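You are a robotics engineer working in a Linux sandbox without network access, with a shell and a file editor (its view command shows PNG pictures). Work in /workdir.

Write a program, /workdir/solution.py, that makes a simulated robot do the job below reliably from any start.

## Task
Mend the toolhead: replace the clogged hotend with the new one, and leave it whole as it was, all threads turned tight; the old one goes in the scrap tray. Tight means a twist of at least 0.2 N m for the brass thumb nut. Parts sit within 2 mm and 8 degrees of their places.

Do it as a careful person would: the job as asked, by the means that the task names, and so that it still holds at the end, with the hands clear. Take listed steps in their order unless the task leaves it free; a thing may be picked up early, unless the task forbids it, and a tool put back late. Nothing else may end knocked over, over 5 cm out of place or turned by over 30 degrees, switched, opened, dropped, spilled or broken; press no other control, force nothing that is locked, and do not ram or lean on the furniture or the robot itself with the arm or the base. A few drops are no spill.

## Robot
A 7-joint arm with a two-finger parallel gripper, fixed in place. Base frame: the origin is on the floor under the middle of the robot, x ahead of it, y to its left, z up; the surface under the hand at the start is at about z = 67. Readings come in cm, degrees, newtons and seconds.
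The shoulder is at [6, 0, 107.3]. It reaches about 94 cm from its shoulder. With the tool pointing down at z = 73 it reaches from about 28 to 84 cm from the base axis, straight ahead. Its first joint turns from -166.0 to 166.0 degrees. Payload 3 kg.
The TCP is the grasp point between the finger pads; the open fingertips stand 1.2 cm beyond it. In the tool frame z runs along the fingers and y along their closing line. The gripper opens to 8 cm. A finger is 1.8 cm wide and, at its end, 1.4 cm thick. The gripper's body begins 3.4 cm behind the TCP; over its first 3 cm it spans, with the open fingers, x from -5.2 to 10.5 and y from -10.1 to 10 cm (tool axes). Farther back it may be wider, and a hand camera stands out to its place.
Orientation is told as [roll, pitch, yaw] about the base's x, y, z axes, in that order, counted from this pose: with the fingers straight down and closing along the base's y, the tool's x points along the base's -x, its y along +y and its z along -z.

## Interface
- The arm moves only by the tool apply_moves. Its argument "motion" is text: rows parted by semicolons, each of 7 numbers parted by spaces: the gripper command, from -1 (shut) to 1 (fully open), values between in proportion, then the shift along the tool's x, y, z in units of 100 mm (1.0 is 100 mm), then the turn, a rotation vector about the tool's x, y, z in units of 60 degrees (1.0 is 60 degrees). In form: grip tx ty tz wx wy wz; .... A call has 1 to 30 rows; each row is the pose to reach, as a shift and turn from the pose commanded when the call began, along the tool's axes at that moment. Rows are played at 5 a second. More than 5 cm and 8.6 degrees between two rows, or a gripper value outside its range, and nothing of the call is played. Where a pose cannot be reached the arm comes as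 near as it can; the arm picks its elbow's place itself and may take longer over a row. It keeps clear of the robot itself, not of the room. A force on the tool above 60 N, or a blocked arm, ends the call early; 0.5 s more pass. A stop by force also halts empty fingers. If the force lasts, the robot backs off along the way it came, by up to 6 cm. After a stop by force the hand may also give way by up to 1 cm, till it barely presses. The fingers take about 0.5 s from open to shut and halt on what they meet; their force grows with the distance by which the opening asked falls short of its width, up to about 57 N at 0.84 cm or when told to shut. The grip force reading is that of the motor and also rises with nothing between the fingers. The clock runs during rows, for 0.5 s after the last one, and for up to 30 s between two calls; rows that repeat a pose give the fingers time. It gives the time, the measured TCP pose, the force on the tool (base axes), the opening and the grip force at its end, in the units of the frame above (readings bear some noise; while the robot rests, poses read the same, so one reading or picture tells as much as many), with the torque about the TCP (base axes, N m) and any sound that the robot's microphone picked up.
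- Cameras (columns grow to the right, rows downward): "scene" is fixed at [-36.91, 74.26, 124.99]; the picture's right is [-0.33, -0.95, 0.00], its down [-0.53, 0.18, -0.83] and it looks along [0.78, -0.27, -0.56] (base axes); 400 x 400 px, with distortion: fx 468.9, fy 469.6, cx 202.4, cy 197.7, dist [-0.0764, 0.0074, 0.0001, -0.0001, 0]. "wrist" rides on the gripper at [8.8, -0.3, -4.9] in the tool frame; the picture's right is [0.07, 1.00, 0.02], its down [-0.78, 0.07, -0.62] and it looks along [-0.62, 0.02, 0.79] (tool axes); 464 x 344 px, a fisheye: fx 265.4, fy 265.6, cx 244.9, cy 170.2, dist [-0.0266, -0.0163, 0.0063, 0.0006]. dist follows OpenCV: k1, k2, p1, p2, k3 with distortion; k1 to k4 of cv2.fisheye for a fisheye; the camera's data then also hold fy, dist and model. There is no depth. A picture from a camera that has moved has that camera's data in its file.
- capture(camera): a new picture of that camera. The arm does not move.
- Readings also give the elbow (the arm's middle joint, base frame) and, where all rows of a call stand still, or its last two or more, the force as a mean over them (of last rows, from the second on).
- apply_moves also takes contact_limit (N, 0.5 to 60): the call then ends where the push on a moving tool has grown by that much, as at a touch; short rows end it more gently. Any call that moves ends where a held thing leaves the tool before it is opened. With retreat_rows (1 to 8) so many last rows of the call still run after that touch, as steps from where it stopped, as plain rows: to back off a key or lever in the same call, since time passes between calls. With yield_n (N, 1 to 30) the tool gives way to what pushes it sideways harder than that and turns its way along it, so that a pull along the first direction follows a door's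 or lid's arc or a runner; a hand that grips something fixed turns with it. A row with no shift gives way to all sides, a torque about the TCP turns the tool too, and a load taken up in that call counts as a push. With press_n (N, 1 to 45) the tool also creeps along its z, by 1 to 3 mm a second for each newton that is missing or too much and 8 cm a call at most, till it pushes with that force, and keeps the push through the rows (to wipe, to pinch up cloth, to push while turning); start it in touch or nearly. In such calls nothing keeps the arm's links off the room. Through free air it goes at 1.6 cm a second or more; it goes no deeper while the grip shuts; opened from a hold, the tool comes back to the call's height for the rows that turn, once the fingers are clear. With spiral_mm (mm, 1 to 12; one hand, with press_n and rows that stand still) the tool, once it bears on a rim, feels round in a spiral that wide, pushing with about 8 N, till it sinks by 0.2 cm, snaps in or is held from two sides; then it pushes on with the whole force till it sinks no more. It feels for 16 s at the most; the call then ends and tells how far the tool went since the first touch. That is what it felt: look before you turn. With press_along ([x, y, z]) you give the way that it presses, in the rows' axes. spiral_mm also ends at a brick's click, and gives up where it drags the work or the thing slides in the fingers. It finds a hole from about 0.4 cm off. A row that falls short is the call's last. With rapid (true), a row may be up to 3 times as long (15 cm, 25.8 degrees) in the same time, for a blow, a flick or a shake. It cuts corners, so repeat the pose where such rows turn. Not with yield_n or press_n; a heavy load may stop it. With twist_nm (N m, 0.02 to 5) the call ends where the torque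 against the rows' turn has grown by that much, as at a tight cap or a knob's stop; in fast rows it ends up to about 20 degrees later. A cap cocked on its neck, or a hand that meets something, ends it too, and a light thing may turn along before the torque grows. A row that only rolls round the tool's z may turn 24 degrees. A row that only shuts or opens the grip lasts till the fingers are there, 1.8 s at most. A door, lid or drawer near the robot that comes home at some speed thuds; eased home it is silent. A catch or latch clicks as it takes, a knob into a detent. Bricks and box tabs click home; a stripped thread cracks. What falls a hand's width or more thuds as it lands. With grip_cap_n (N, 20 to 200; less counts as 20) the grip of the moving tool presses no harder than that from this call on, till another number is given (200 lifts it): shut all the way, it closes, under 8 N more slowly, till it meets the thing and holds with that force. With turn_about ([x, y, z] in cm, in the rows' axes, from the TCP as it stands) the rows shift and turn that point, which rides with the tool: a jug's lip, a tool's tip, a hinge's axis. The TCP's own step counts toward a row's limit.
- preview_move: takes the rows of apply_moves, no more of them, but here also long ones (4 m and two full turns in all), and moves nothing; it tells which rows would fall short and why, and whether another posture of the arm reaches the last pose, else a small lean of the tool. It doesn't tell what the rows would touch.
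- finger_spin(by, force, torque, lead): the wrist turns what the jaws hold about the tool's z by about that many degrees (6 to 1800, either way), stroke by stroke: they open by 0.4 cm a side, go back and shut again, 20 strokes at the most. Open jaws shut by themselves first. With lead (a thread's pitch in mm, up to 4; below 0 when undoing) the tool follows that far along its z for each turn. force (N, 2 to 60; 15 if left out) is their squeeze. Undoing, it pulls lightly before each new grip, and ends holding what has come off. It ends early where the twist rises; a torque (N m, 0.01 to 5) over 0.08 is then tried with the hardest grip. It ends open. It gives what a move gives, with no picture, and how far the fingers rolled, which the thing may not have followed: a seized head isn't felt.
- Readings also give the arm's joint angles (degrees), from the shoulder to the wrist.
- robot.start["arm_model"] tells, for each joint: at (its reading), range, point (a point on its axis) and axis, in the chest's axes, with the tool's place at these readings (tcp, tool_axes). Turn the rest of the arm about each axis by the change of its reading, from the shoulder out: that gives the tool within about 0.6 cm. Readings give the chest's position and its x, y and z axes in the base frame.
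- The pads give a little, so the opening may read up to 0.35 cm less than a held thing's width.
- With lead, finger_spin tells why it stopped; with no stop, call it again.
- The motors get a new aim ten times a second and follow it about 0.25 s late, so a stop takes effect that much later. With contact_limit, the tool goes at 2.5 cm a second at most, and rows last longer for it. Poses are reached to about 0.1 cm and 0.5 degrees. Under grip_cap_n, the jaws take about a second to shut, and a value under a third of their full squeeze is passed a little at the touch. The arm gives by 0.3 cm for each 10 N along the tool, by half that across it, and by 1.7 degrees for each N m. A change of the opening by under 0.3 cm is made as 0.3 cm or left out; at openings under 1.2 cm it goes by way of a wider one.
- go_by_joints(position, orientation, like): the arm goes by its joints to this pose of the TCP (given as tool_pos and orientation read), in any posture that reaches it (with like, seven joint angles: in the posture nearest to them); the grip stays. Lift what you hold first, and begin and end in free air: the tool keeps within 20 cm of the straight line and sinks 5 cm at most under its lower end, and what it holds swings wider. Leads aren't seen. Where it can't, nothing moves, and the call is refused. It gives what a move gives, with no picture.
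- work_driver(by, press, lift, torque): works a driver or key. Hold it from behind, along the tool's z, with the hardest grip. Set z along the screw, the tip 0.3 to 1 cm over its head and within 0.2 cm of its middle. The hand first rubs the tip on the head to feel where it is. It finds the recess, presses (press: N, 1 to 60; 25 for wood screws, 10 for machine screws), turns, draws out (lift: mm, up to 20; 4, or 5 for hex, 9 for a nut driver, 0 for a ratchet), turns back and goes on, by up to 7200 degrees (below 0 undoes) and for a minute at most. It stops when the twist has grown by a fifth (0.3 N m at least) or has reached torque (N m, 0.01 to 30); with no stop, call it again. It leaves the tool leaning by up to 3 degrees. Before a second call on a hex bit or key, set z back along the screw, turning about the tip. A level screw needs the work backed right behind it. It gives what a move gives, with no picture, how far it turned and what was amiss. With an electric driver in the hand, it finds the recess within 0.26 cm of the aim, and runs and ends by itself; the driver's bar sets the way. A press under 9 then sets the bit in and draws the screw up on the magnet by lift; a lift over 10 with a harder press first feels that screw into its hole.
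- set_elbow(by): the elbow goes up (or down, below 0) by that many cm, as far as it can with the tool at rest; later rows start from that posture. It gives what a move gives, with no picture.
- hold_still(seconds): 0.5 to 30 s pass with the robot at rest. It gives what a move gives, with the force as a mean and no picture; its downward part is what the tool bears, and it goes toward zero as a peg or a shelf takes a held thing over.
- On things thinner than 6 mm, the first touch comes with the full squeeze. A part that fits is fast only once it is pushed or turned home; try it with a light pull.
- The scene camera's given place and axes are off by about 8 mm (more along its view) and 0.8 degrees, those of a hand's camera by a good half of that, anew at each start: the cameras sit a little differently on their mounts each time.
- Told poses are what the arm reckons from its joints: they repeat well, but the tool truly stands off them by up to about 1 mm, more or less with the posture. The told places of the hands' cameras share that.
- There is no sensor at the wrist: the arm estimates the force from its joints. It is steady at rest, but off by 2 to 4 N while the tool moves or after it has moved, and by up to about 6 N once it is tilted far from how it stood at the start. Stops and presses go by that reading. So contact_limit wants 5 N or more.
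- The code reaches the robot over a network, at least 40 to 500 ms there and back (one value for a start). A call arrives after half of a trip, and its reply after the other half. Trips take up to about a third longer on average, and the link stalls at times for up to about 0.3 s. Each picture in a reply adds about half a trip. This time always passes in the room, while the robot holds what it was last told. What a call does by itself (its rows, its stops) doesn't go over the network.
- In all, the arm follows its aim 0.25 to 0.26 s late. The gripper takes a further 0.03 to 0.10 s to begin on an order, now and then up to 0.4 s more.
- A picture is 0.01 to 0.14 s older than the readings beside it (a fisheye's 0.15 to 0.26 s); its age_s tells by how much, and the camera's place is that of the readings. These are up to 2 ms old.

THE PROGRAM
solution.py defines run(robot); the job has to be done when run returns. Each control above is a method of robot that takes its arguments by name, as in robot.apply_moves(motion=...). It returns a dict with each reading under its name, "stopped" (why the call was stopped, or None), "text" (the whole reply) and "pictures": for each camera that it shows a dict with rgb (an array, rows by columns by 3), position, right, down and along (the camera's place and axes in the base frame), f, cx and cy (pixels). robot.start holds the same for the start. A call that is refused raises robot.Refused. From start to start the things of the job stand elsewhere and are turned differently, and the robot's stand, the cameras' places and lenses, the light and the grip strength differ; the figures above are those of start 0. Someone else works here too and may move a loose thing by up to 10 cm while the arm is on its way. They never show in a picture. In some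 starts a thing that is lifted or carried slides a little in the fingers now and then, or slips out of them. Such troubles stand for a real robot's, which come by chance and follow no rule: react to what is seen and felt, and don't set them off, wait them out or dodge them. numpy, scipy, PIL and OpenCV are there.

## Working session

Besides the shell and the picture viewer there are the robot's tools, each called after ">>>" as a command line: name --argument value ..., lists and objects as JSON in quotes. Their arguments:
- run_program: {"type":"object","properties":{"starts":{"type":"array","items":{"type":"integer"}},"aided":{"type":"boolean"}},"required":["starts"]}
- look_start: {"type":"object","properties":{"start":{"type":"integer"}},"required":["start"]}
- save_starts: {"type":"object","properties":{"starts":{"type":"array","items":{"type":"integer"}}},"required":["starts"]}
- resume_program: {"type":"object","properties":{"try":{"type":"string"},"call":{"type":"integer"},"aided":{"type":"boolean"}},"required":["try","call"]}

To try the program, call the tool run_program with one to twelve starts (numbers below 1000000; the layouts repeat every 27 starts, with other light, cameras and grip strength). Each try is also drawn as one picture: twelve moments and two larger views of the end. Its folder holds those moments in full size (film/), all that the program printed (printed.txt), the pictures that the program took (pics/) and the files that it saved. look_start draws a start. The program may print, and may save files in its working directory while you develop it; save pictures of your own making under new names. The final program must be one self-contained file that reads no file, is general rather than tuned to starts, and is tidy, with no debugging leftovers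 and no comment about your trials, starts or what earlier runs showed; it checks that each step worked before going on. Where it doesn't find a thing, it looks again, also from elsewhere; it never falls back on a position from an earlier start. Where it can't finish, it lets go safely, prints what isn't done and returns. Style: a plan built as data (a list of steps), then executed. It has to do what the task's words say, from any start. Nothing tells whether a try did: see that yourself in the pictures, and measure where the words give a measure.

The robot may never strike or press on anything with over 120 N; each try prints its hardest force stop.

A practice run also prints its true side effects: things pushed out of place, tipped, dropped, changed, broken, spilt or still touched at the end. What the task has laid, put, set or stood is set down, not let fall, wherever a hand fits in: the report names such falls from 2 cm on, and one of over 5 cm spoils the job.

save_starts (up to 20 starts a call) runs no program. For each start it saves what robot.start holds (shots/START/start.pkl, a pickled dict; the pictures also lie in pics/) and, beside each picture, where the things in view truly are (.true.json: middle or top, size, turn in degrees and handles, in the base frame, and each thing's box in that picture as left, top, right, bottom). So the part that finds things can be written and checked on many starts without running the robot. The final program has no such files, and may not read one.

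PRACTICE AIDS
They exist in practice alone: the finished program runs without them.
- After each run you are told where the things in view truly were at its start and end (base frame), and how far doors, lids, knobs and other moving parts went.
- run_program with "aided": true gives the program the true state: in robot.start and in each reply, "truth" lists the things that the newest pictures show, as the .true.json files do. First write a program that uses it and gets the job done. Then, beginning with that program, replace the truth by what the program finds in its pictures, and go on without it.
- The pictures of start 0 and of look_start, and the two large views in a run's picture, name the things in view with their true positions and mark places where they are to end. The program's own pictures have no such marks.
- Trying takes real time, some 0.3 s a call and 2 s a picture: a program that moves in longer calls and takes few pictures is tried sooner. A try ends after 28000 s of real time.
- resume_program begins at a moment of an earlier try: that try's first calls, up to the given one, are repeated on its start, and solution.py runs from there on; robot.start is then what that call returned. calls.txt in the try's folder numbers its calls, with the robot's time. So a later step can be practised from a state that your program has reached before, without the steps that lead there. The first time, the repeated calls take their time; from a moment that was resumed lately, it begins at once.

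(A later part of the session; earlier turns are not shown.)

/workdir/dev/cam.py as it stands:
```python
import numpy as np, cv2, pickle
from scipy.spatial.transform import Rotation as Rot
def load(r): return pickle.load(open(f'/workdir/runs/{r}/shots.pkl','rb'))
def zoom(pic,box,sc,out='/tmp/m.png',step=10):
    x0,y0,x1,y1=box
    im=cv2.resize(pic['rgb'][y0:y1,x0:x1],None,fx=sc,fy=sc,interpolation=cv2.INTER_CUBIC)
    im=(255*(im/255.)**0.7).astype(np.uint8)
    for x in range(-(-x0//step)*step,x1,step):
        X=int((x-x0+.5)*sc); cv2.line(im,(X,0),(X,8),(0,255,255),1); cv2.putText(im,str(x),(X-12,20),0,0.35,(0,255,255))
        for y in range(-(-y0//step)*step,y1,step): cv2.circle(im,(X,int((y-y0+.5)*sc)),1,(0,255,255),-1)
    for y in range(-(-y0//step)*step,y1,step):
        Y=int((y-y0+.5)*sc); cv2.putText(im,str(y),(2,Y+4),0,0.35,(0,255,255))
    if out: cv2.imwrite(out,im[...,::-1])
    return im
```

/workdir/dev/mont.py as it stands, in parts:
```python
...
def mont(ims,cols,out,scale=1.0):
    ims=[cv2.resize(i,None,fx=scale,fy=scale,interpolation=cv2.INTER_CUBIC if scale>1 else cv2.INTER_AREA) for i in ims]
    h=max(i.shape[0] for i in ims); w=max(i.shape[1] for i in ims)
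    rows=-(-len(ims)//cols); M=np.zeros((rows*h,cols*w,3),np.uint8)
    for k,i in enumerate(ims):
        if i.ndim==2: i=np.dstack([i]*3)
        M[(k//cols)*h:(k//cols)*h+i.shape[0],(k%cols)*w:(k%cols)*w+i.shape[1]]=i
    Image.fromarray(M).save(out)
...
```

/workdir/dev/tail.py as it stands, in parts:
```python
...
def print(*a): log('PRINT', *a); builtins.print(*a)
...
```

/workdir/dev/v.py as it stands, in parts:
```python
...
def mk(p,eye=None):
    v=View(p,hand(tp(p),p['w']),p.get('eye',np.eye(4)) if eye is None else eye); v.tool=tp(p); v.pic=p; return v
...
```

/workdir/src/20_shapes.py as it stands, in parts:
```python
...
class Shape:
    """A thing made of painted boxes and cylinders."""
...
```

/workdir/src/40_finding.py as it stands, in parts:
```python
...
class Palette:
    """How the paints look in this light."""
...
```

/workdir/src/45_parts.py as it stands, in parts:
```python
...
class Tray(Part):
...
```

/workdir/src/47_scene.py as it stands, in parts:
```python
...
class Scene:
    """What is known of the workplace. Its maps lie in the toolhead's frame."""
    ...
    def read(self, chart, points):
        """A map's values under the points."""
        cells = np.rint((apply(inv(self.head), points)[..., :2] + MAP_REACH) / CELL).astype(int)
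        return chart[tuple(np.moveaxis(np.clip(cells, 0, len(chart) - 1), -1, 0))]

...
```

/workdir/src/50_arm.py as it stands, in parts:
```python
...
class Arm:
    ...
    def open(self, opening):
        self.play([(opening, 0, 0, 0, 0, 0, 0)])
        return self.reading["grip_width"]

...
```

```bash
cd /workdir && awk '/insert new hotend/{f=1} {a[NR]=$0} f&&!d{for(i=NR-9;i<NR;i++)print a[i]; d=1} f' runs/029_start17/log.txt | grep -vE "refine|shot" | cut -c1-250 | head -24; echo; awk '/fit the new hotend/,/put the shroud back/' runs/029_start3/log.txt | cut -c1-200 | head -75
```

```text
 390.0 in_hand new hotend [ 0.03  0.01 -0.01 -0.12  0.05  0.21] 0.65 2.53 2.55
 390.0 in_hand new hotend [ 0.08  0.03 -0.08 -0.13 -1.34  0.4 ] 0.56 2.53 2.55
 390.0   est new hotend [-0.01 -0.04  4.44] true [ 0.01 -0.09  4.5 ] err [-0.01  0.05 -0.06] dyaw -0.86 tilt 0.50 [81.4, 84.0]
 390.0 head_in [-0.03  0.02 -0.01 -0.01 -0.03  0.  ] 0.70
 392.2     . 190 apply [ 0.11 -0.05  4.62] 0.7 [ 0.4 -0.6] F [0.9, 0.0, -0.3] T 0.08 w 2.11 39.30 [100  32 -21 116  19  35  21]  
 393.3     . 191 apply [-0.03  0.01  4.35] 0.7 [ 0.4 -0.6] F [0.6, -1.2, 0.2] T 0.06 w 2.11 39.20 [100  32 -21 117  19  34  21]  
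 399.9     . 192 apply [ 0.02 -0.02  3.57] 0.6 [ 0.1 -0.8] F [0.6, -1.2, -0.9] T 0.10 w 2.11 39.40 [102  33 -22 116  21  34  20]  
 402.2     . 193 apply [0.08 0.   2.95] 0.6 [ 0.1 -0.5] F [-0.6, 0.2, -0.2] T 0.10 w 2.11 39.20 [101  34 -21 116  21  34  20] stopped in row 7: the force on the tool changed by as much as was asked; the commanded pose now lies on the row's line, as f
 403.8     . 194 apply [0.09 0.01 2.93] 0.6 [ 0.2 -0.3] F [-0.2, 0.6, 5.5] T 0.08 w 2.11 39.20 [101  34 -21 116  21  34  20]  
 403.8 insert new hotend (0, 0) [ 0.05  0.   -0.02]
 403.8   est new hotend [-0.04  0.03  2.51] true [-0.06 -0.02  2.6 ] err [ 0.03  0.05 -0.08] dyaw -0.47 tilt 0.48 [79.6, 81.9]
 405.3     . 195 apply [ 0.08 -0.01  2.93] 0.6 [ 0.1 -0.4] F [-0.7, 0.1, 0.2] T 0.10 w 3.12 0.00 [101  34 -21 116  21  34  20]  
 406.8     . 196 apply [-0.06 -0.01  5.67] 0.6 [-0.3 -0.7] F [1.5, -0.6, -0.4] T 0.02 w 3.12 0.10 [102  30 -23 117  19  36  22]  
 408.4     . 197 apply [ 0.   -0.01  6.14] 0.7 [-0.3  2.1] F [-25.0, -22.2, -47.1] T 0.08 w 6.67 0.10 [101  30 -22 115  19  40  21]  
 408.4 PRINT fit the new hotend: the arm has not got where it was sent
 408.4 ===== fit the new hotend
 409.6     . 198 apply [ 0.02 -0.01  6.14] 0.7 [-0.2  2.3] F [0.3, 0.3, -0.5] T 0.08 w 6.67 0.10 [100  30 -22 115  18  40  22] stopped in row 2: the force on the tool passed its limit at 72 N (the readings are from after the stop); the commanded pose
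 409.6 PRINT fit the new hotend: the arm has not got where it was sent
 409.6 ===== fit the new hotend
 411.4     . 199 apply [ 0.01 -0.    6.15] 0.7 [-0.2  2.1] F [1.4, 3.4, -3.4] T 0.10 w 6.67 0.10 [ 99  30 -21 115  18  40  22] stopped in row 3: the force on the tool passed its limit at 63 N (the readings are from after the stop); the commanded pose
 411.4 PRINT fit the new hotend: the arm has not got where it was sent
 411.4 ===== fit the new hotend
 413.3     . 200 apply [ 0.01 -0.    6.15] 0.7 [-0.2  2. ] F [2.2, 3.1, -3.8] T 0.08 w 6.67 0.10 [ 99  30 -20 115  17  40  22] stopped in row 3: the force on the tool passed its limit at 61 N (the readings are from after the stop); the commanded pose
 413.3 PRINT fit the new hotend: the arm has not got where it was sent

 300.4 ===== fit the new hotend
 303.3     . 169 apply [-16.05   1.23   9.46] -0.3 [ 0.1 -0.6] F [-0.1, 0.5, -0.2] T -0.09 w 7.97 0.00 [ 76  26  13 124 -12  30  51]  
 304.4     . 170 hold_ [-16.06   1.24   9.46] -0.3 [-0.1 -0.4] F [-0.7, -0.4, -0.4] T -0.07 w 7.97 0.10 [ 76  26  13 124 -12  31  50]  
 304.4 shot 26
 304.4 refine new hotend 1 [-0.14  0.11 -0.32 -2.41  1.99  4.14] 0.48 1.65
 304.4 refine new hotend 1 [  0.09  -0.43  -0.36  -2.21   2.76 -10.28] 0.51 1.58
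 304.4 refine new hotend 1 [-0.23  0.63 -0.15 -1.43  0.24 17.84] 0.49 1.52
 304.4 refine new hotend 1 [ 0.22 -0.3   0.35  4.76 -6.46 -5.9 ] 0.23 0.36
 304.4 refine new hotend 1 [ 0.11 -0.02  0.03 -0.88  2.68  0.55] 0.50 1.53
 304.4   est new hotend [-17.45   1.14   0.99] true [-17.61   1.1    1.13] err [ 0.16  0.04 -0.14] dyaw -0.07 tilt 0.05 [73.1, 75.5]
 304.4 grip new hotend -22.55 -0.12 [array([[-1.  ,  0.  ,  0.  ,  0.  ],       [ 0.  ,  1.  ,  0.  ,  0.  ],       [ 0.  ,  0.  , -1.  ,  0.48],       [ 0.  ,  0.  ,  0.  ,  1.  ]]), np.float64(2.245
 307.1     . 172 apply [-17.44   1.19   4.9 ] -30.0 [-0.1 -0.2] F [-0.6, 0.5, 1.2] T 0.02 w 3.46 0.10 [ 84  31   6 125  -8  25  79]  
 308.3     . 173 hold_ [-17.45   1.21   4.93] -29.8 [-0.1 -0.2] F [-0.9, 0.5, 1.4] T 0.00 w 3.46 0.00 [ 84  31   6 125  -8  25  78]  
 308.3 shot 27
 308.3 refine new hotend 1 [-0.05 -0.03  0.19 -0.18  2.89  0.53] 0.54 1.84
 308.3   est new hotend [-17.51   1.16   1.18] true [-17.61   1.1    1.13] err [0.1  0.06 0.04] dyaw 0.46 tilt 2.94 [73.1, 75.5]
 308.3 grip new hotend -22.56 -0.26 [array([[-1.  ,  0.  ,  0.  ,  0.  ],       [ 0.  ,  1.  ,  0.  ,  0.  ],       [ 0.  ,  0.  , -1.  ,  0.48],       [ 0.  ,  0.  ,  0.  ,  1.  ]]), np.float64(2.245
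 309.9     . 175 apply [-17.4    1.17   4.06] -29.7 [0.2 2.7] F [-2.4, -0.6, -0.4] T 0.01 w 3.46 0.00 [ 80  32   9 124  -5  25  75]  
 310.9     . 176 apply [-17.45   1.14   3.6 ] -29.7 [0.2 2.7] F [-2.3, -1.8, -0.9] T -0.02 w 3.46 0.10 [ 81  33   9 124  -5  24  75]  
 312.7     . 177 apply [-17.53   1.2    1.6 ] -29.7 [0.2 2.7] F [-0.6, 0.6, -1.2] T -0.05 w 3.46 0.10 [ 81  36   8 123  -6  22  75]  
 313.7     . 178 apply [-17.55   1.2    1.56] -29.4 [0.1 2.7] F [-0.9, 0.7, -1.4] T 0.00 w 2.20 52.20 [ 81  36   8 123  -6  22  75]  
 315.1     . 179 apply [-17.53   1.15   3.19] -29.4 [0.2 2.7] F [-0.1, 0.0, -0.5] T -0.12 w 2.20 51.80 [ 81  33   9 124  -6  24  75]  
 316.3     . 180 hold_ [-17.53   1.15   3.17] -29.4 [0.2 2.7] F [0.0, 0.2, -0.5] T -0.14 w 2.20 52.00 [ 81  33   9 124  -6  24  75]  
 316.3 shot 28
 316.3 in_hand new hotend [ 0.03  0.01 -0.05 -0.03 -1.96  0.03] 0.66 2.17 2.21
 316.3 in_hand new hotend [ 0.69 -0.01  0.1   0.44  3.11  0.55] 0.18 2.17 2.21
 316.3   est new hotend [-17.49   1.13   2.84] true [-17.54   1.17   2.73] err [ 0.04 -0.04  0.11] dyaw -0.58 tilt 0.98 [74.7, 77.1]
 319.4     . 182 apply [-0.21  0.01  5.25] -0.2 [0.3 1.8] F [-0.3, 0.1, -1.5] T -0.12 w 1.35 0.10 [ 69  48  13  92 -12  43  39] stopped in row 10: the held thing left the tool; the commanded pose is n
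 320.4     . 183 apply [-0.18 -0.01  5.24] -0.2 [0.3 1.7] F [-0.4, -1.0, 0.2] T -0.15 w 0.00 40.90 [ 69  48  13  92 -12  43  39]  
 320.4 PRINT fit the new hotend: the new hotend has slipped out of the fingers
 320.4 ===== fit the new hotend
 321.7     . 184 apply [ 1.37 -0.01  9.44] -0.2 [ 0.1 -0. ] F [-0.2, 0.9, -1.6] T -0.21 w 7.99 0.10 [ 69  44  13  91 -12  46  39]  
 322.9     . 185 hold_ [ 1.35 -0.03  9.57] -0.2 [ 0.1 -0. ] F [-0.5, 0.5, -1.5] T -0.16 w 7.99 0.00 [ 69  44  13  91 -12  46  39]  
 322.9 shot 29
 322.9 refine new hotend 1 [ -0.3   -0.19   0.8  -17.06   1.48   5.58] 0.47 1.77
 322.9 refine new hotend 1 [ -0.21  -0.06  -0.01 -16.56   1.62   5.67] 0.48 1.76
 322.9 refine new hotend 1 [ 0.12 -0.52  0.61 -4.56  3.66 -4.23] 0.36 1.66
 322.9 refine new hotend 1 [  0.25  -0.42  -0.02 -12.11   3.51  -6.84] 0.43 1.71
 322.9 refine new hotend 1 [-0.1   0.02 -0.11  0.    0.14  0.21] 0.05 -2.08
 322.9   est new hotend [-2.33  0.05  2.01] true [-2.44  0.    2.63] err [ 0.12  0.04 -0.62] dyaw -0.64 tilt 16.63 [74.4, 77.2]
 326.2     . 187 apply [-1.56  1.29  9.56] 60.0 [-0.1  0.1] F [0.1, -1.1, -1.0] T -0.02 w 7.99 0.00 [ 61  44  24  96 -23  46 -12]  
 327.3     . 188 hold_ [-1.56  1.31  9.54] 59.9 [-0.1  0.1] F [-0.1, -1.1, -0.9] T -0.01 w 7.99 0.10 [ 61  44  24  96 -23  46 -12]  
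 327.3 shot 30
 327.3 refine new hotend 1 [ 0.5  -0.67  0.88 -8.43  4.07 -6.3 ] 0.54 1.69
 327.3 refine new hotend 1 [ 0.02 -0.3   0.9  -7.62  2.96  8.26] 0.52 1.67
 327.3 refine new hotend 1 [ -0.19  -0.03   0.18 -10.35   3.25   8.72] 0.56 1.63
 327.3 refine new hotend 1 [ 0.28 -0.38  0.14 -6.91  4.91 -5.79] 0.53 1.64
 327.3 refine new hotend 1 [-0.27  0.12  0.15  0.06  0.04  2.51] 0.57 1.66
 330.6     . 190 apply [-0.9   0.33  9.56] -0.2 [-0.1  0. ] F [-1.0, -0.7, -0.7] T -0.05 w 7.99 0.00 [ 69  42  13  96 -13  44  41]  
 331.7     . 191 hold_ [-0.9   0.34  9.56] -0.0 [-0.1  0. ] F [-1.2, -0.9, -0.7] T -0.07 w 7.99 0.10 [ 69  42  13  96 -13  44  40]  
 331.7 shot 31
 331.7 refine new hotend 2 [ -0.44  -0.25   0.31 -11.38   3.82   6.6 ] 0.47 1.62
 331.7 refine new hotend 2 [ -0.52  -0.62   1.08 -11.32   4.66   0.79] 0.41 1.45
 331.7 refine new hotend 2 [-0.34 -0.77  1.23 -8.33  6.92 -4.55] 0.43 1.49
 331.7 refine new hotend 2 [-0.1  -0.53  0.37 -8.48  6.9  -4.62] 0.42 1.49
 331.7 refine new hotend 2 [ 0.16 -0.16  0.38  4.55 -0.38  0.1 ] 0.51 1.58
 331.7   est new hotend [-2.43  0.1   2.55] true [-2.44  0.    2.63] err [ 0.02  0.1  -0.08] dyaw 1.95 tilt 2.81 [74.4, 77.2]
 331.7 grip new hotend 690.34 0.26 [array([[-0.81,  0.  , -0.59, -0.62],       [ 0.  ,  1.  ,  0.  ,  0.  ],       [ 0.59,  0.  , -0.81,  1.53],       [ 0.  ,  0.  ,  0.  ,  1.  ]]), np.float64(2.2451
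 335.3     . 193 apply [-5.7  -0.18  6.39] 5.1 [  0.3 -33.1] F [0.0, -1.5, -1.8] T 0.03 w 3.46 0.00 [113  43 -36 118 -49  -5  88]  
 336.4     . 194 hold_ [-5.68 -0.21  6.39] 5.0 [  0.1 -33.1] F [-0.2, -0.9, -1.8] T -0.04 w 3.46 0.00 [113  43 -36 118 -49  -5  88]  
 336.4 shot 32
 336.4 refine new hotend 1 [-0.09  0.02 -0.12 -8.74 -0.46  1.76] 0.57 1.97
 336.4   est new hotend [-2.47  0.18  2.43] true [-2.44  0.    2.63] err [-0.03  0.18 -0.21] dyaw 3.74 tilt 2.48 [74.4, 77.2]
 336.4 grip new hotend 914.12 0.36 [array([[ 0.69,  0.12,  0.71,  0.53],       [-0.  , -0.98,  0.17, -0.  ],       [ 0.72, -0.12, -0.68,  1.63],       [ 0.  ,  0.  ,  0.  ,  1.  ]]), np.float64(2.2451
 343.5     . 196 apply [-5.75  0.21  6.11] -168.5 [11.  42.8] F [-1.7, -1.6, -0.7] T -0.05 w 3.46 0.00 [  57   42   30  114 -112   42  -65]  
 344.8     . 197 apply [-5.35  0.2   4.72] -168.6 [11.  42.8] F [-0.9, -0.8, 0.1] T 0.04 w 3.46 0.10 [  57   44   30  113 -113   42  -64]  
 347.0     . 198 apply [-4.08  0.15  3.28] -168.6 [11.  42.8] F [-1.3, -2.3, 0.8] T -0.05 w 3.46 0.30 [  58   47   29  110 -114   42  -65] stopped in row 6: the force on the tool changed by as much as
 347.9     . 199 apply [-4.08  0.14  3.28] -168.6 [11.  42.7] F [-2.7, -4.1, 1.2] T -0.08 w 3.46 0.10 [  58   47   29  110 -114   42  -65]  
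 348.8     . 200 apply [-4.16  0.32  3.28] -169.4 [11.2 42.9] F [-1.7, -1.6, -0.1] T -0.06 w 2.99 14.20 [  58   47   29  109 -113   43  -65] stopped in row 1: the force on the tool passed its limit at
 349.8     . 201 apply [-4.16  0.25  3.27] -168.3 [10.9 42.8] F [-1.2, -2.0, -0.1] T -0.06 w 3.46 0.10 [  58   47   29  110 -114   42  -65]  stops so far: 1, the hardest at 85 N
 351.3     . 202 apply [-6.25  0.35  5.41] -168.3 [10.9 42.8] F [-0.9, -1.8, -1.4] T 0.12 w 3.46 0.00 [  57   42   30  114 -112   42  -64]  stops so far: 1, the hardest at 85 N
 351.3 PRINT fit the new hotend: the fingers have not got hold of the new hotend
 351.3 ===== fit the new hotend
 358.0     . 203 apply [-0.89  0.13  9.52] 1.0 [ 0.5 -0.2] F [0.0, 0.1, -1.7] T -0.03 w 7.99 0.00 [ 56  45  28  96 -27  46  48]  stops so far: 1, the hardest at 85 N
 359.2     . 204 hold_ [-0.88  0.11  9.51] 1.2 [ 0.5 -0.1] F [0.0, 0.1, -1.8] T -0.03 w 7.99 0.10 [ 56  45  28  96 -27  46  47]  stops so far: 1, the hardest at 85 N
```

```bash
cd /workdir && awk '/fit the new hotend/,/put the shroud back/' runs/029_start3/log.txt | tail -n +76 | grep -vE "refine|shot|in_hand|hold_" | cut -c1-150 | head -50; grep -E "grip (clogged|new)|est (clogged|new)|refine clogged" runs/029_start{6,26,4}/log.txt | cut -c1-210 | head -60
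```

```text
 359.2   est new hotend [-2.25  0.05  2.13] true [-2.51  0.08  2.63] err [ 0.26 -0.03 -0.5 ] dyaw 0.77 tilt 13.74 [74.4, 77.2]
 362.6     . 206 apply [-1.45  1.28  9.54] 61.0 [ 0.1 -0.3] F [1.2, -1.4, 0.7] T -0.12 w 7.99 0.10 [ 49  50  39  94 -38  50  -6]  stops so far: 1, the
 367.1     . 209 apply [-0.95  0.25  9.46] 0.7 [ 0.5 -0.2] F [1.2, -0.2, -0.8] T -0.15 w 7.99 0.20 [ 56  45  28  96 -27  46  48]  stops so far: 1, the
 368.2   est new hotend [-2.48  0.16  2.47] true [-2.51  0.08  2.63] err [ 0.03  0.08 -0.16] dyaw 2.67 tilt 5.57 [74.4, 77.2]
 368.2 grip new hotend 724.28 0.27 [array([[ 0.69, -0.  ,  0.72,  0.53],       [-0.  , -1.  , -0.  , -0.  ],       [ 0.72, -0.  , -0.69,  1.63],      
 375.8     . 212 apply [-6.17 -0.18  6.02] -176.2 [-0.6 40.4] F [0.5, -1.0, -0.8] T -0.05 w 3.46 0.10 [  55   41   29  115 -113   33  -55]  stops so f
 377.0   est new hotend [-2.61  0.23  2.27] true [-2.51  0.08  2.63] err [-0.1   0.16 -0.37] dyaw 3.36 tilt 8.53 [74.4, 77.2]
 377.0 grip new hotend 1023.02 0.41 [array([[ 0.69,  0.12,  0.71,  0.53],       [-0.  , -0.98,  0.17, -0.  ],       [ 0.72, -0.12, -0.68,  1.63],     
 378.9     . 215 apply [-5.53  0.37  6.03] -170.7 [10.2 36.8] F [0.9, -1.7, -1.2] T -0.03 w 2.86 0.00 [  58   42   28  112 -100   39  -73]  stops so f
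 380.2     . 216 apply [-5.2   0.35  4.8 ] -170.8 [10.  36.9] F [-0.6, -0.8, -0.1] T 0.13 w 2.86 0.20 [  58   44   28  111 -102   38  -72]  stops so f
 382.1     . 217 apply [-4.15  0.25  3.49] -170.7 [10.  36.9] F [-1.6, -0.5, -0.2] T -0.02 w 2.86 0.00 [  59   46   27  108 -103   38  -72] stopped in
 383.1     . 218 apply [-4.18  0.29  3.47] -170.9 [10.4 37.2] F [-0.8, -0.7, -0.8] T 0.03 w 2.86 0.10 [  59   46   27  108 -103   39  -72] stopped in 
 384.2     . 219 apply [-4.12  0.06  3.55] -170.8 [10.  37.1] F [2.4, -4.8, 1.8] T -0.14 w 2.38 61.10 [  59   46   27  108 -103   38  -72]  stops so f
 385.6     . 220 apply [-4.19  0.2   5.14] -170.7 [10.1 37. ] F [-0.2, -1.7, -2.2] T -0.09 w 2.38 61.60 [  58   44   28  110 -101   38  -73]  stops so
 392.2     . 225 apply [-10.08 -13.82   4.97] 134.3 [10.8 45.2] F [-0.1, -1.1, -3.3] T 0.07 w 2.38 60.60 [ 60  37  26 120 -75  66 -41]  stops so far: 
 393.9     . 226 apply [-10.04 -13.8    2.68] 134.5 [10.8 45.3] F [1.2, -0.4, -2.3] T 0.11 w 2.38 60.80 [ 61  40  25 118 -77  65 -39]  stops so far: 1
 395.3     . 227 apply [-10.08 -13.79   2.36] 134.5 [10.8 45.3] F [0.0, -1.5, -1.1] T 0.12 w 2.38 60.70 [ 61  41  24 118 -78  65 -39] stopped in row 4
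 396.5     . 228 apply [-10.09 -13.78   2.36] 134.5 [10.8 45.3] F [-0.2, -1.6, -1.2] T 0.10 w 2.38 60.90 [ 61  41  24 118 -78  65 -39] stopped in row 
 396.5 set_down new hotend 46.13 -9.59 0.17
 397.5     . 229 apply [-10.09 -13.78   2.35] 134.5 [10.8 45.3] F [0.0, -1.4, -2.0] T 0.10 w 3.37 0.10 [ 61  41  24 118 -78  65 -39]  stops so far: 1,
 398.7     . 230 apply [-11.14 -11.93   4.44] 134.5 [10.8 45.3] F [0.5, -1.7, -0.3] T -0.03 w 3.37 0.00 [ 62  39  26 119 -74  67 -40]  stops so far: 1
 403.4     . 231 apply [ -7.43 -15.06   9.57] -0.4 [ 0.  -0.1] F [-0.6, -0.2, -0.4] T -0.14 w 7.99 0.10 [ 47  26  23 127 -19  30  37]  stops so far: 1
 404.6   est new hotend [ -9.11 -15.29   1.13] true [ -9.21 -15.31   1.13] err [ 0.1   0.02 -0.  ] dyaw -0.55 tilt 0.14 [73.1, 75.5]
 407.5     . 234 apply [ -8.38 -13.96   9.51] 60.2 [-0.4 -0. ] F [0.7, 0.1, -0.4] T -0.25 w 7.99 0.00 [ 37  28  33 127 -30  32 -15]  stops so far: 1, 
 411.6     . 237 apply [ -7.64 -15.25   9.59] -0.6 [ 0.  -0.1] F [-2.4, 0.7, -1.0] T 0.04 w 7.99 0.00 [ 47  25  22 127 -19  30  37]  stops so far: 1, 
 412.8   est new hotend [ -9.1  -15.28   1.13] true [ -9.21 -15.31   1.13] err [ 0.11  0.03 -0.01] dyaw -0.28 tilt 0.42 [73.1, 75.5]
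 412.8 grip new hotend -22.55 -0.25 [array([[-1.  ,  0.  ,  0.  ,  0.  ],       [ 0.  ,  1.  ,  0.  ,  0.  ],       [ 0.  ,  0.  , -1.  ,  0.48],     
 416.5     . 240 apply [ -9.15 -15.24   5.08] -49.2 [-0.2 -0.7] F [-1.2, -0.9, -1.2] T -0.14 w 3.47 0.10 [ 60  28  10 129 -14  23  83]  stops so far: 
 417.6   est new hotend [ -9.11 -15.31   1.24] true [ -9.21 -15.31   1.13] err [ 0.1  -0.    0.11] dyaw -0.17 tilt 0.29 [73.1, 75.5]
 417.6 grip new hotend -22.55 -0.37 [array([[-1.  ,  0.  ,  0.  ,  0.  ],       [ 0.  ,  1.  ,  0.  ,  0.  ],       [ 0.  ,  0.  , -1.  ,  0.48],     
 419.2     . 243 apply [ -9.13 -15.31   4.21] -49.0 [-0.   0.1] F [-2.4, -0.5, -0.9] T 0.03 w 3.47 0.00 [ 60  30  10 129 -13  22  82]  stops so far: 1
 420.0     . 244 apply [ -9.09 -15.33   3.69] -49.0 [0. 0.] F [-2.2, -0.7, -1.2] T -0.13 w 3.47 0.20 [ 60  31  10 129 -14  22  82]  stops so far: 1, t
 421.7     . 245 apply [ -9.06 -15.35   1.71] -49.0 [0. 0.] F [-1.6, -0.8, 1.0] T 0.09 w 3.47 0.00 [ 61  34   9 128 -14  20  82]  stops so far: 1, the
 422.7     . 246 apply [ -9.07 -15.35   1.71] -49.0 [0. 0.] F [-1.6, -0.8, 0.8] T 0.08 w 2.21 51.20 [ 61  34   9 128 -14  20  82]  stops so far: 1, th
 424.1     . 247 apply [ -9.09 -15.38   3.31] -49.0 [0. 0.] F [-1.4, -0.5, 0.7] T -0.07 w 2.21 51.30 [ 60  31   9 128 -14  21  82]  stops so far: 1, t
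 425.3   est new hotend [ -9.16 -15.29   2.83] true [ -9.21 -15.31   2.73] err [0.05 0.02 0.1 ] dyaw -0.38 tilt 0.61 [74.7, 77.1]
 428.6     . 250 apply [0.09 0.01 5.98] -0.2 [-0.1 -0.8] F [-0.9, -1.1, -0.3] T -0.12 w 2.21 51.00 [ 63  48  19  93 -22  42  46]  stops so far: 1, the
 429.7     . 251 apply [ 0.13 -0.09  5.15] -0.3 [-0.1 -0.8] F [-0.5, -1.5, -1.2] T 0.03 w 2.21 51.20 [ 62  49  20  93 -24  42  46]  stops so far: 1, t
 430.8   est new hotend [ 0.   -0.05  4.67] true [-0.04 -0.11  4.53] err [0.04 0.06 0.14] dyaw -0.94 tilt 0.28 [76.5, 78.9]
 430.8 head_in [-0.02  0.02  0.01 -0.   -0.05  0.01] 0.56
 432.3     . 254 apply [ 0.12 -0.05  4.94] 0.2 [-0.1 -0.8] F [-0.5, -0.9, -0.4] T 0.11 w 2.21 50.90 [ 62  49  20  93 -24  42  46]  stops so far: 1, th
 433.2     . 255 apply [0.07 0.03 4.72] 0.2 [-0.1 -0.8] F [-0.6, -0.7, -0.1] T 0.02 w 2.21 50.90 [ 62  50  20  93 -24  42  46]  stops so far: 1, the h
 439.4     . 256 apply [ 0.04 -0.06  3.93] 0.3 [-0.1 -0.8] F [1.0, 0.8, -0.8] T 0.06 w 2.21 51.30 [ 62  50  20  93 -24  41  46]  stops so far: 1, the 
 441.8     . 257 apply [ 0.06 -0.02  3.26] 0.2 [-0.1 -0.8] F [-1.3, -1.1, 1.2] T -0.07 w 2.21 51.40 [ 63  51  20  92 -25  40  46] stopped in row 8: th
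 443.5     . 258 apply [ 0.03 -0.05  3.25] 0.2 [ 0.1 -0.6] F [-1.7, -0.9, 0.3] T -0.01 w 2.21 50.90 [ 62  51  20  92 -24  40  46] stopped in row 4: th
 443.5 insert new hotend (0, 0) [-0.01 -0.04  0.08]
 443.5   est new hotend [-0.08 -0.02  2.77] true [-0.11 -0.04  2.63] err [0.03 0.02 0.14] dyaw -0.43 tilt 0.08 [74.6, 77.0]
 444.5     . 259 apply [ 0.03 -0.05  3.24] 0.2 [ 0.1 -0.6] F [-1.6, -1.2, -0.1] T 0.00 w 3.20 0.00 [ 62  51  20  92 -24  40  46]  stops so far: 1, the
 445.6     . 260 apply [-0.02 -0.04  6.27] 0.2 [ 0.1 -0.7] F [0.2, -0.4, -1.1] T -0.03 w 3.20 0.00 [ 62  48  21  94 -23  42  46]  stops so far: 1, the
 447.1     . 261 apply [ 1.96 -0.    9.03] 0.2 [-0.1 -0.2] F [0.3, 1.4, -1.4] T -0.07 w 7.99 0.00 [ 61  48  22  89 -22  48  43]  stops so far: 1, the 
runs/029_start6/log.txt:  72.2   est new hotend [ 10.89 -24.25   0.71] true [ 10.53 -23.86   1.16] err [ 0.36 -0.39 -0.46] dyaw -5.00 tilt 2.14 [67.2, 69.2]
runs/029_start6/log.txt: 300.4 refine clogged hotend 1 [-0.48 -0.23 -0.22 -0.29  2.49 -6.33] 0.55 2.22
runs/029_start6/log.txt: 300.4 refine clogged hotend 1 [-0.2  -0.12 -0.17 -1.49  2.32 -4.93] 0.62 2.40
runs/029_start6/log.txt: 300.4 refine clogged hotend 1 [-0.31 -0.37 -0.3  -2.08  1.42 -4.7 ] 0.52 2.24
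runs/029_start6/log.txt: 300.4 refine clogged hotend 1 [-0.5   0.25 -0.19  0.04  1.37  0.46] 0.40 1.70
runs/029_start6/log.txt: 300.4 refine clogged hotend 1 [ 0.09  0.07 -0.19  0.28  4.43  0.45] 0.47 2.18
runs/029_start6/log.txt: 300.4   est clogged hotend [ 0.1  -0.01  0.81] true [-0.09  0.15  2.36] err [ 0.19 -0.16 -1.55] dyaw 0.04 tilt 2.26 [68.4, 70.4]
runs/029_start6/log.txt: 305.6 refine clogged hotend 1 [-0.08 -0.07  0.03 -0.29 -2.78 -7.95] 0.63 2.21
runs/029_start6/log.txt: 305.6 refine clogged hotend 1 [-0.16  0.04 -0.02  0.12 -4.6   5.74] 0.58 2.19
runs/029_start6/log.txt: 305.6 refine clogged hotend 1 [-0.05 -0.   -0.23 -3.43  8.85  1.47] 0.65 2.12
runs/029_start6/log.txt: 305.6 refine clogged hotend 1 [ -0.14  -0.2   -0.02   0.73   9.   -13.42] 0.71 2.27
runs/029_start6/log.txt: 305.6 refine clogged hotend 1 [-0.31  0.14  0.16 -0.08 -0.98 -0.09] 0.30 2.20
runs/029_start6/log.txt: 310.8 refine clogged hotend 2 [-0.4  -0.1  -0.18  1.23  3.77  2.75] 0.33 1.96
runs/029_start6/log.txt: 310.8 refine clogged hotend 2 [-0.12 -0.29 -0.01 -3.76  4.83 -0.06] 0.30 1.92
runs/029_start6/log.txt: 310.8 refine clogged hotend 2 [ -0.14  -0.08   0.48  -0.22 -10.73  -5.49] 0.35 2.07
runs/029_start6/log.txt: 310.8 refine clogged hotend 2 [-0.27  0.12  0.2   2.54 16.59 13.04] 0.34 2.03
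runs/029_start6/log.txt: 310.8 refine clogged hotend 2 [ 0.06 -0.25  0.35  1.83  2.87  2.94] 0.36 0.86
runs/029_start6/log.txt: 310.8   est clogged hotend [-0.    0.66  1.31] true [-0.09  0.15  2.36] err [ 0.09  0.51 -1.06] dyaw 9.57 tilt 11.81 [68.4, 70.4]
runs/029_start6/log.txt: 310.8 grip clogged hotend 1687.85 0.76 [array([[-0.98, -0.04,  0.2 , -0.64],       [-0.  ,  0.98,  0.17,  0.  ],       [-0.21,  0.17, -0.96,  1.06],       [ 0.  ,  0.  ,  0.  ,  1.  ]])
runs/029_start6/log.txt: 315.0 refine clogged hotend 1 [-0.31 -0.11  0.06 14.12 13.6   4.01] 0.38 2.38
runs/029_start6/log.txt: 315.0 refine clogged hotend 1 [-0.08 -0.09 -0.26  6.67 16.71 -7.63] 0.45 2.53
runs/029_start6/log.txt: 315.0 refine clogged hotend 1 [  0.05   0.1   -0.21  -4.3   13.59 -10.43] 0.47 2.41
runs/029_start6/log.txt: 315.0 refine clogged hotend 1 [-0.06  0.28 -0.92 14.17 -9.38  2.15] 0.00 0.00
runs/029_start6/log.txt: 315.0 refine clogged hotend 1 [ 0.15 -0.09  0.06 -0.45 -0.36 -0.8 ] 0.23 1.50
runs/029_start6/log.txt: 315.0   est clogged hotend [ 0.39 -0.01  0.77] true [-0.09  0.15  2.36] err [ 0.48 -0.16 -1.59] dyaw 8.87 tilt 13.10 [68.4, 70.4]
runs/029_start6/log.txt: 320.0 refine clogged hotend 1 [ 0.02 -0.14  0.23 -0.93  5.92 -1.88] 0.70 2.17
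runs/029_start6/log.txt: 320.0 refine clogged hotend 1 [ 0.08 -0.37  0.71 -0.43 -9.84  2.81] 0.58 2.11
runs/029_start6/log.txt: 320.0 refine clogged hotend 1 [-0.14  0.1  -0.42 -0.59  6.46 -1.36] 0.60 2.13
runs/029_start6/log.txt: 320.0 refine clogged hotend 1 [ -0.2   -0.18  -0.09  -0.85   9.64 -14.16] 0.71 2.07
runs/029_start6/log.txt: 320.0 refine clogged hotend 1 [ 0.01  0.02 -0.01 -0.01  0.19  0.1 ] 0.34 1.61
runs/029_start6/log.txt: 325.3 refine clogged hotend 2 [-0.52 -0.09  0.21 12.63 11.06  5.29] 0.36 2.12
runs/029_start6/log.txt: 325.3 refine clogged hotend 2 [ -0.18  -0.15   0.38   0.3  -14.19  -0.8 ] 0.31 2.31
runs/029_start6/log.txt: 325.3 refine clogged hotend 2 [ -0.13  -0.23   0.01   0.02 -20.36  -2.84] 0.34 2.21
runs/029_start6/log.txt: 325.3 refine clogged hotend 2 [-0.42 -0.43  0.21  4.13  7.8   5.29] 0.25 1.36
runs/029_start6/log.txt: 325.3 refine clogged hotend 2 [ 0.03 -0.06  0.1  -0.19  0.58  0.44] 0.39 0.49
runs/029_start6/log.txt: 325.3   est clogged hotend [-0.12 -0.03  1.2 ] true [-0.09  0.15  2.36] err [-0.03 -0.18 -1.17] dyaw -3.46 tilt 16.78 [68.4, 70.4]
runs/029_start6/log.txt: 325.3 grip clogged hotend 1295.92 0.57 [array([[-0.91, -0.07, -0.4 ,  0.  ],       [ 0.  ,  0.98, -0.17,  0.  ],       [ 0.41, -0.16, -0.9 ,  1.19],       [ 0.  ,  0.  ,  0.  ,  1.  ]])
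runs/029_start6/log.txt: 329.4 refine clogged hotend 1 [-0.25 -0.12 -0.12 -2.97  5.97 -6.93] 0.39 2.34
runs/029_start6/log.txt: 329.4 refine clogged hotend 1 [-0.24 -0.02 -0.21  1.58 -0.32 -0.35] 0.56 2.41
runs/029_start6/log.txt: 329.4 refine clogged hotend 1 [  0.01  -0.03   0.67  -1.89   3.42 -18.99] 0.36 2.31
runs/029_start6/log.txt: 329.4 refine clogged hotend 1 [-0.53  0.25 -0.18 -0.02  0.29  0.44] 0.25 1.68
runs/029_start6/log.txt: 329.4 refine clogged hotend 1 [-0.11  0.05  0.    0.39  0.36  1.7 ] 0.34 1.94
runs/029_start6/log.txt: 329.4   est clogged hotend [ 0.08 -0.03  0.77] true [-0.09  0.15  2.36] err [ 0.17 -0.18 -1.59] dyaw -10.35 tilt 0.31 [68.4, 70.4]
runs/029_start6/log.txt: 334.6 refine clogged hotend 1 [ 0.03 -0.12  0.19 -0.88  4.68 -2.56] 0.66 2.24
runs/029_start6/log.txt: 334.6 refine clogged hotend 1 [-0.06 -0.01 -0.22 -5.82  9.6   2.55] 0.60 2.15
runs/029_start6/log.txt: 334.6 refine clogged hotend 1 [-0.18  0.05 -0.06  0.35 -4.85  5.38] 0.56 2.26
runs/029_start6/log.txt: 334.6 refine clogged hotend 1 [ -0.17  -0.14  -0.12   0.31   9.74 -12.26] 0.69 2.23
runs/029_start6/log.txt: 334.6 refine clogged hotend 1 [-0.1   0.16  0.12 -0.02 -1.11  1.22] 0.28 1.97
runs/029_start6/log.txt: 339.9 refine clogged hotend 2 [-0.41 -0.25  0.29 13.33 17.48  1.45] 0.37 2.13
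runs/029_start6/log.txt: 339.9 refine clogged hotend 2 [ -0.18  -0.21   0.33   0.26 -14.8   -1.04] 0.31 2.24
runs/029_start6/log.txt: 339.9 refine clogged hotend 2 [ -0.3   -0.31   0.44  -4.2  -11.17  -6.38] 0.37 2.14
runs/029_start6/log.txt: 339.9 refine clogged hotend 2 [ 0.03 -0.01 -0.14  1.46 -1.65  4.01] 0.42 1.72
runs/029_start6/log.txt: 339.9 refine clogged hotend 2 [ 0.03 -0.15  0.2   0.09  0.52 -0.33] 0.38 0.52
runs/029_start6/log.txt: 339.9   est clogged hotend [-0.33 -0.27  0.84] true [-0.09  0.15  2.36] err [-0.24 -0.42 -1.52] dyaw -171.01 tilt 1.70 [68.4, 70.4]
runs/029_start6/log.txt: 339.9 grip clogged hotend 1705.85 0.78 [array([[ 1.  , -0.  ,  0.  ,  0.66],       [-0.  , -1.  ,  0.  , -0.  ],       [ 0.  ,  0.  , -1.  ,  1.19],       [ 0.  ,  0.  ,  0.  ,  1.  ]])
runs/029_start6/log.txt: 344.1 refine clogged hotend 1 [-0.52 -0.1  -0.3   0.42 -0.7   2.86] 0.48 2.20
runs/029_start6/log.txt: 344.1 refine clogged hotend 1 [-0.18 -0.03 -0.17  3.33  4.74 -1.61] 0.38 2.53
runs/029_start6/log.txt: 344.1 refine clogged hotend 1 [-0.05 -0.42 -0.11  0.43 -4.72 -0.18] 0.34 1.98
runs/029_start6/log.txt: 344.1 refine clogged hotend 1 [-0.48  0.14 -0.12  1.04 -6.01  5.94] 0.35 2.19
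runs/029_start6/log.txt: 344.1 refine clogged hotend 1 [-0.04  0.06 -0.    0.3  -0.13  1.45] 0.46 1.89
```

```bash
cd /workdir && cat dev/v.py dev/mont.py; grep -B6 "no longer" runs/029_start{1,6}/log.txt | grep -v hold_ | cut -c1-220; grep -E "grip new|est new" runs/029_start4/log.txt | cut -c1-250 | head -5; grep -B3 -m1 "refine clogged" runs/029_start{6,26}/log.txt | grep shot
```

```text
import sys,glob,time; sys.path.insert(0,'/workdir/dev')
from cam import *; from mont import mont
for _f in sorted(glob.glob('/workdir/src/*.py')): exec(compile(open(_f).read(),_f,'exec'))
np.set_printoptions(linewidth=250,precision=2,suppress=True)
def tp(p):
    T=np.eye(4); T[:3,:3]=p['R']; T[:3,3]=p['p']; return T
def mk(p,eye=None):
    v=View(p,hand(tp(p),p['w']),p.get('eye',np.eye(4)) if eye is None else eye); v.tool=tp(p); v.pic=p; return v
def draw(v,bodies,others=(),sc=3,reach=2,crop=True,handm=False):
    im=cv2.resize(np.clip(v.rgb,0,255).astype(np.uint8),None,fx=sc,fy=sc,interpolation=cv2.INTER_CUBIC); P=[]
    if handm:
        g=np.stack(np.meshgrid(np.arange(0,464,4),np.arange(0,344,4)),-1).reshape(-1,2)
        for q in g[(v.paints([],g)[1]==1)|~v.covers(g)]: cv2.circle(im,tuple(int((a+.5)*sc) for a in q),1,(255,0,255),-1)
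    for b in bodies:
        pts,n,seen,cl=v.edges(b,[*bodies,*others],reach,3.0); px=v.project(apply(b[1],pts)); P.append(px)
        for a,s,c in zip(px,seen,cl):
            A=tuple(int((q+.5)*sc) for q in a); B=tuple(int((q+.5)*sc) for q in s)
            if c>0.4: cv2.line(im,A,B,(255,255,0),1)
            cv2.circle(im,A,1,(0,255,0) if c>0.4 and norm(a-s)<1 else (255,0,0) if c>0.4 else (0,120,255),-1)
    if crop and P and len(np.vstack(P)):
        P=np.vstack(P); lo=np.maximum(P.min(0)-12,0)*sc; hi=(P.max(0)+12)*sc; im=im[int(lo[1]):int(hi[1]),int(lo[0]):int(hi[0])]
    return im
def things(tr,name): return [t for t in (tr or []) if t['name']==name and 'centre' in t]
def eyeof(e): return shift(*e[:3])@turn(*e[3:6])
import sys,pickle,numpy as np,cv2
from PIL import Image
def mont(ims,cols,out,scale=1.0):
    ims=[cv2.resize(i,None,fx=scale,fy=scale,interpolation=cv2.INTER_CUBIC if scale>1 else cv2.INTER_AREA) for i in ims]
    h=max(i.shape[0] for i in ims); w=max(i.shape[1] for i in ims)
    rows=-(-len(ims)//cols); M=np.zeros((rows*h,cols*w,3),np.uint8)
    for k,i in enumerate(ims):
        if i.ndim==2: i=np.dstack([i]*3)
        M[(k//cols)*h:(k//cols)*h+i.shape[0],(k%cols)*w:(k%cols)*w+i.shape[1]]=i
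    Image.fromarray(M).save(out)
if __name__=='__main__':
    S=pickle.load(open(sys.argv[1]+'/shots.pkl','rb'))
    idx=eval(sys.argv[2]); sc=float(sys.argv[3]); cols=int(sys.argv[4])
    crop=eval(sys.argv[5]) if len(sys.argv)>5 else (0,0,999,999)
    mont([S[i]['rgb'][crop[1]:crop[3],crop[0]:crop[2]] for i in idx],cols,'/tmp/m.png',sc)
    print([(i,S[i]['tag']) for i in idx])
runs/029_start1/log.txt- 318.9   est new hotend [-15.68   3.43   0.98] true [-15.76   3.45   1.07] err [ 0.08 -0.03 -0.09] dyaw -0.14 tilt 0.23 [68.0, 70.2]
runs/029_start1/log.txt- 318.9 grip new hotend 77.13 -0.17 [array([[ 1.  , -0.  ,  0.  ,  0.  ],       [-0.  , -1.  ,  0.  ,  0.  ],       [ 0.  ,  0.  , -1.  ,  0.55],       [ 0.  ,  0.  ,  0.  ,  1.  ]]), np.float64(2.
runs/029_start1/log.txt- 323.3     . 184 apply [-15.68   3.26   5.12] 97.2 [-0.1  0.2] F [0.1, 2.2, 0.7] T 0.11 w 3.21 0.00 [ 56  38  22 127 -41  22 -28]  
runs/029_start1/log.txt- 324.3 shot 27
runs/029_start1/log.txt- 324.3 refine new hotend 1 [-0.03 -0.08  0.15 -0.62 -0.47  0.09] 0.51 0.49
runs/029_start1/log.txt: 324.3 PRINT fit the new hotend: the new hotend is no longer where it was
--
runs/029_start1/log.txt- 329.2   est new hotend [-15.71   3.4    1.  ] true [-15.76   3.45   1.07] err [ 0.05 -0.05 -0.07] dyaw 0.06 tilt 0.23 [68.0, 70.2]
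runs/029_start1/log.txt- 329.2 grip new hotend 77.13 -0.20 [array([[ 1.  , -0.  ,  0.  ,  0.  ],       [-0.  , -1.  ,  0.  ,  0.  ],       [ 0.  ,  0.  , -1.  ,  0.55],       [ 0.  ,  0.  ,  0.  ,  1.  ]]), np.float64(2.
runs/029_start1/log.txt- 333.6     . 190 apply [-15.68   3.27   5.07] 97.1 [-0.   0.3] F [1.1, 1.9, -0.1] T 0.25 w 3.25 0.00 [ 55  38  23 127 -42  22 -27]  
runs/029_start1/log.txt- 334.7 shot 29
runs/029_start1/log.txt- 334.7 refine new hotend 1 [-0.01 -0.03  0.15 -0.52 -0.57 -0.09] 0.49 0.27
runs/029_start1/log.txt: 334.7 PRINT fit the new hotend: the new hotend is no longer where it was
--
runs/029_start6/log.txt- 464.9   est shroud [-13.    -0.02   0.74] true [-13.08   0.15   0.86] err [ 0.08 -0.17 -0.12] dyaw -0.48 tilt 0.41 [67.2, 68.6]
runs/029_start6/log.txt- 464.9 grip shroud -23.09 -0.53 [array([[-1.  ,  0.  ,  0.  ,  0.  ],       [ 0.  ,  1.  ,  0.  ,  0.  ],       [ 0.  ,  0.  , -1.  ,  1.86],       [ 0.  ,  0.  ,  0.  ,  1.  ]]), np.float64(3.529
runs/029_start6/log.txt- 467.2     . 244 apply [-13.12  -0.05   5.45] 0.1 [-0.1  0.1] F [0.2, -0.1, 0.5] T -0.02 w 4.72 0.00 [ 90  33  -3 137   9  11  39]  
runs/029_start6/log.txt- 468.6 shot 46
runs/029_start6/log.txt- 468.6 refine shroud 1 [ 0.1   0.03  0.09  0.15  0.71 -0.56] 0.05 -2.38
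runs/029_start6/log.txt: 468.6 PRINT put the shroud back: the shroud is no longer where it was
  62.4   est new hotend [7.74 0.48 0.74] true [7.56 0.44 1.02] err [ 0.18  0.03 -0.28] dyaw -2.34 tilt 1.64 [70.0, 72.1]
 293.7   est new hotend [7.7  0.46 0.88] true [7.56 0.44 1.02] err [ 0.14  0.02 -0.13] dyaw -1.99 tilt 1.59 [70.0, 72.1]
 293.7 grip new hotend 1301.12 0.57 [array([[-1.  ,  0.  ,  0.  , -0.69],       [ 0.  ,  0.98, -0.17,  0.  ],       [ 0.  , -0.17, -0.98,  1.16],       [ 0.  ,  0.  ,  0.  ,  1.  ]]), np.float64(2.016553071221518), np.float64(2.616553071221518)]
 296.6   est new hotend [7.68 0.47 0.9 ] true [7.56 0.44 1.02] err [ 0.12  0.03 -0.12] dyaw -2.22 tilt 1.19 [70.0, 72.1]
 296.6 grip new hotend 1269.81 0.55 [array([[-1.  ,  0.  ,  0.  , -0.69],       [ 0.  ,  0.98, -0.17,  0.  ],       [ 0.  , -0.17, -0.98,  1.16],       [ 0.  ,  0.  ,  0.  ,  1.  ]]), np.float64(2.016553071221518), np.float64(2.616553071221518)]
runs/029_start6/log.txt- 300.4 shot 19
runs/029_start26/log.txt- 289.4 shot 19
```

```bash
cd /workdir && cat >> dev/v.py <<'E'
import pickle
def log(*a): 
    if VERB: print(*a)
VERB=False
def truth(*a): pass
_C={}
def shots(run):
    if run not in _C: _C[run]=pickle.load(open(f'/workdir/runs/{run}/shots.pkl','rb'))
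    return _C[run]
def state(run,i):
    p=shots(run)[i]; v=mk(p); pal=Palette(v)
    if 'head' not in p: return v,None
    pal.tones[:len(p['tones'])]=p['tones']; sc=Scene(p['head'],p['size'],pal)
    if p['tray']:
        t=Tray('scrap tray',(10,10,2.6)); t.solids=p['tray']; t.shape=Shape(t.solids); sc.parts['scrap tray']=t
    for k,q in p['poses'].items(): sc.parts[k].pose=q
    try: m=np.load(f'/workdir/runs/{run}/map.npz'); sc.bare,sc.clutter=m['bare'],m['clutter']
    except Exception: pass
    return v,sc
E
python - <<'E'
exec(open('/workdir/dev/v.py').read())
L=[('029_start6',19),('029_start26',19),('029_start1',27),('029_start6',45),('029_start6',46),('029_start4',25)]
mont([shots(r)[i]['rgb'] for r,i in L],3,'/tmp/m.png',1.0)
E
```

```text
(no output)
```

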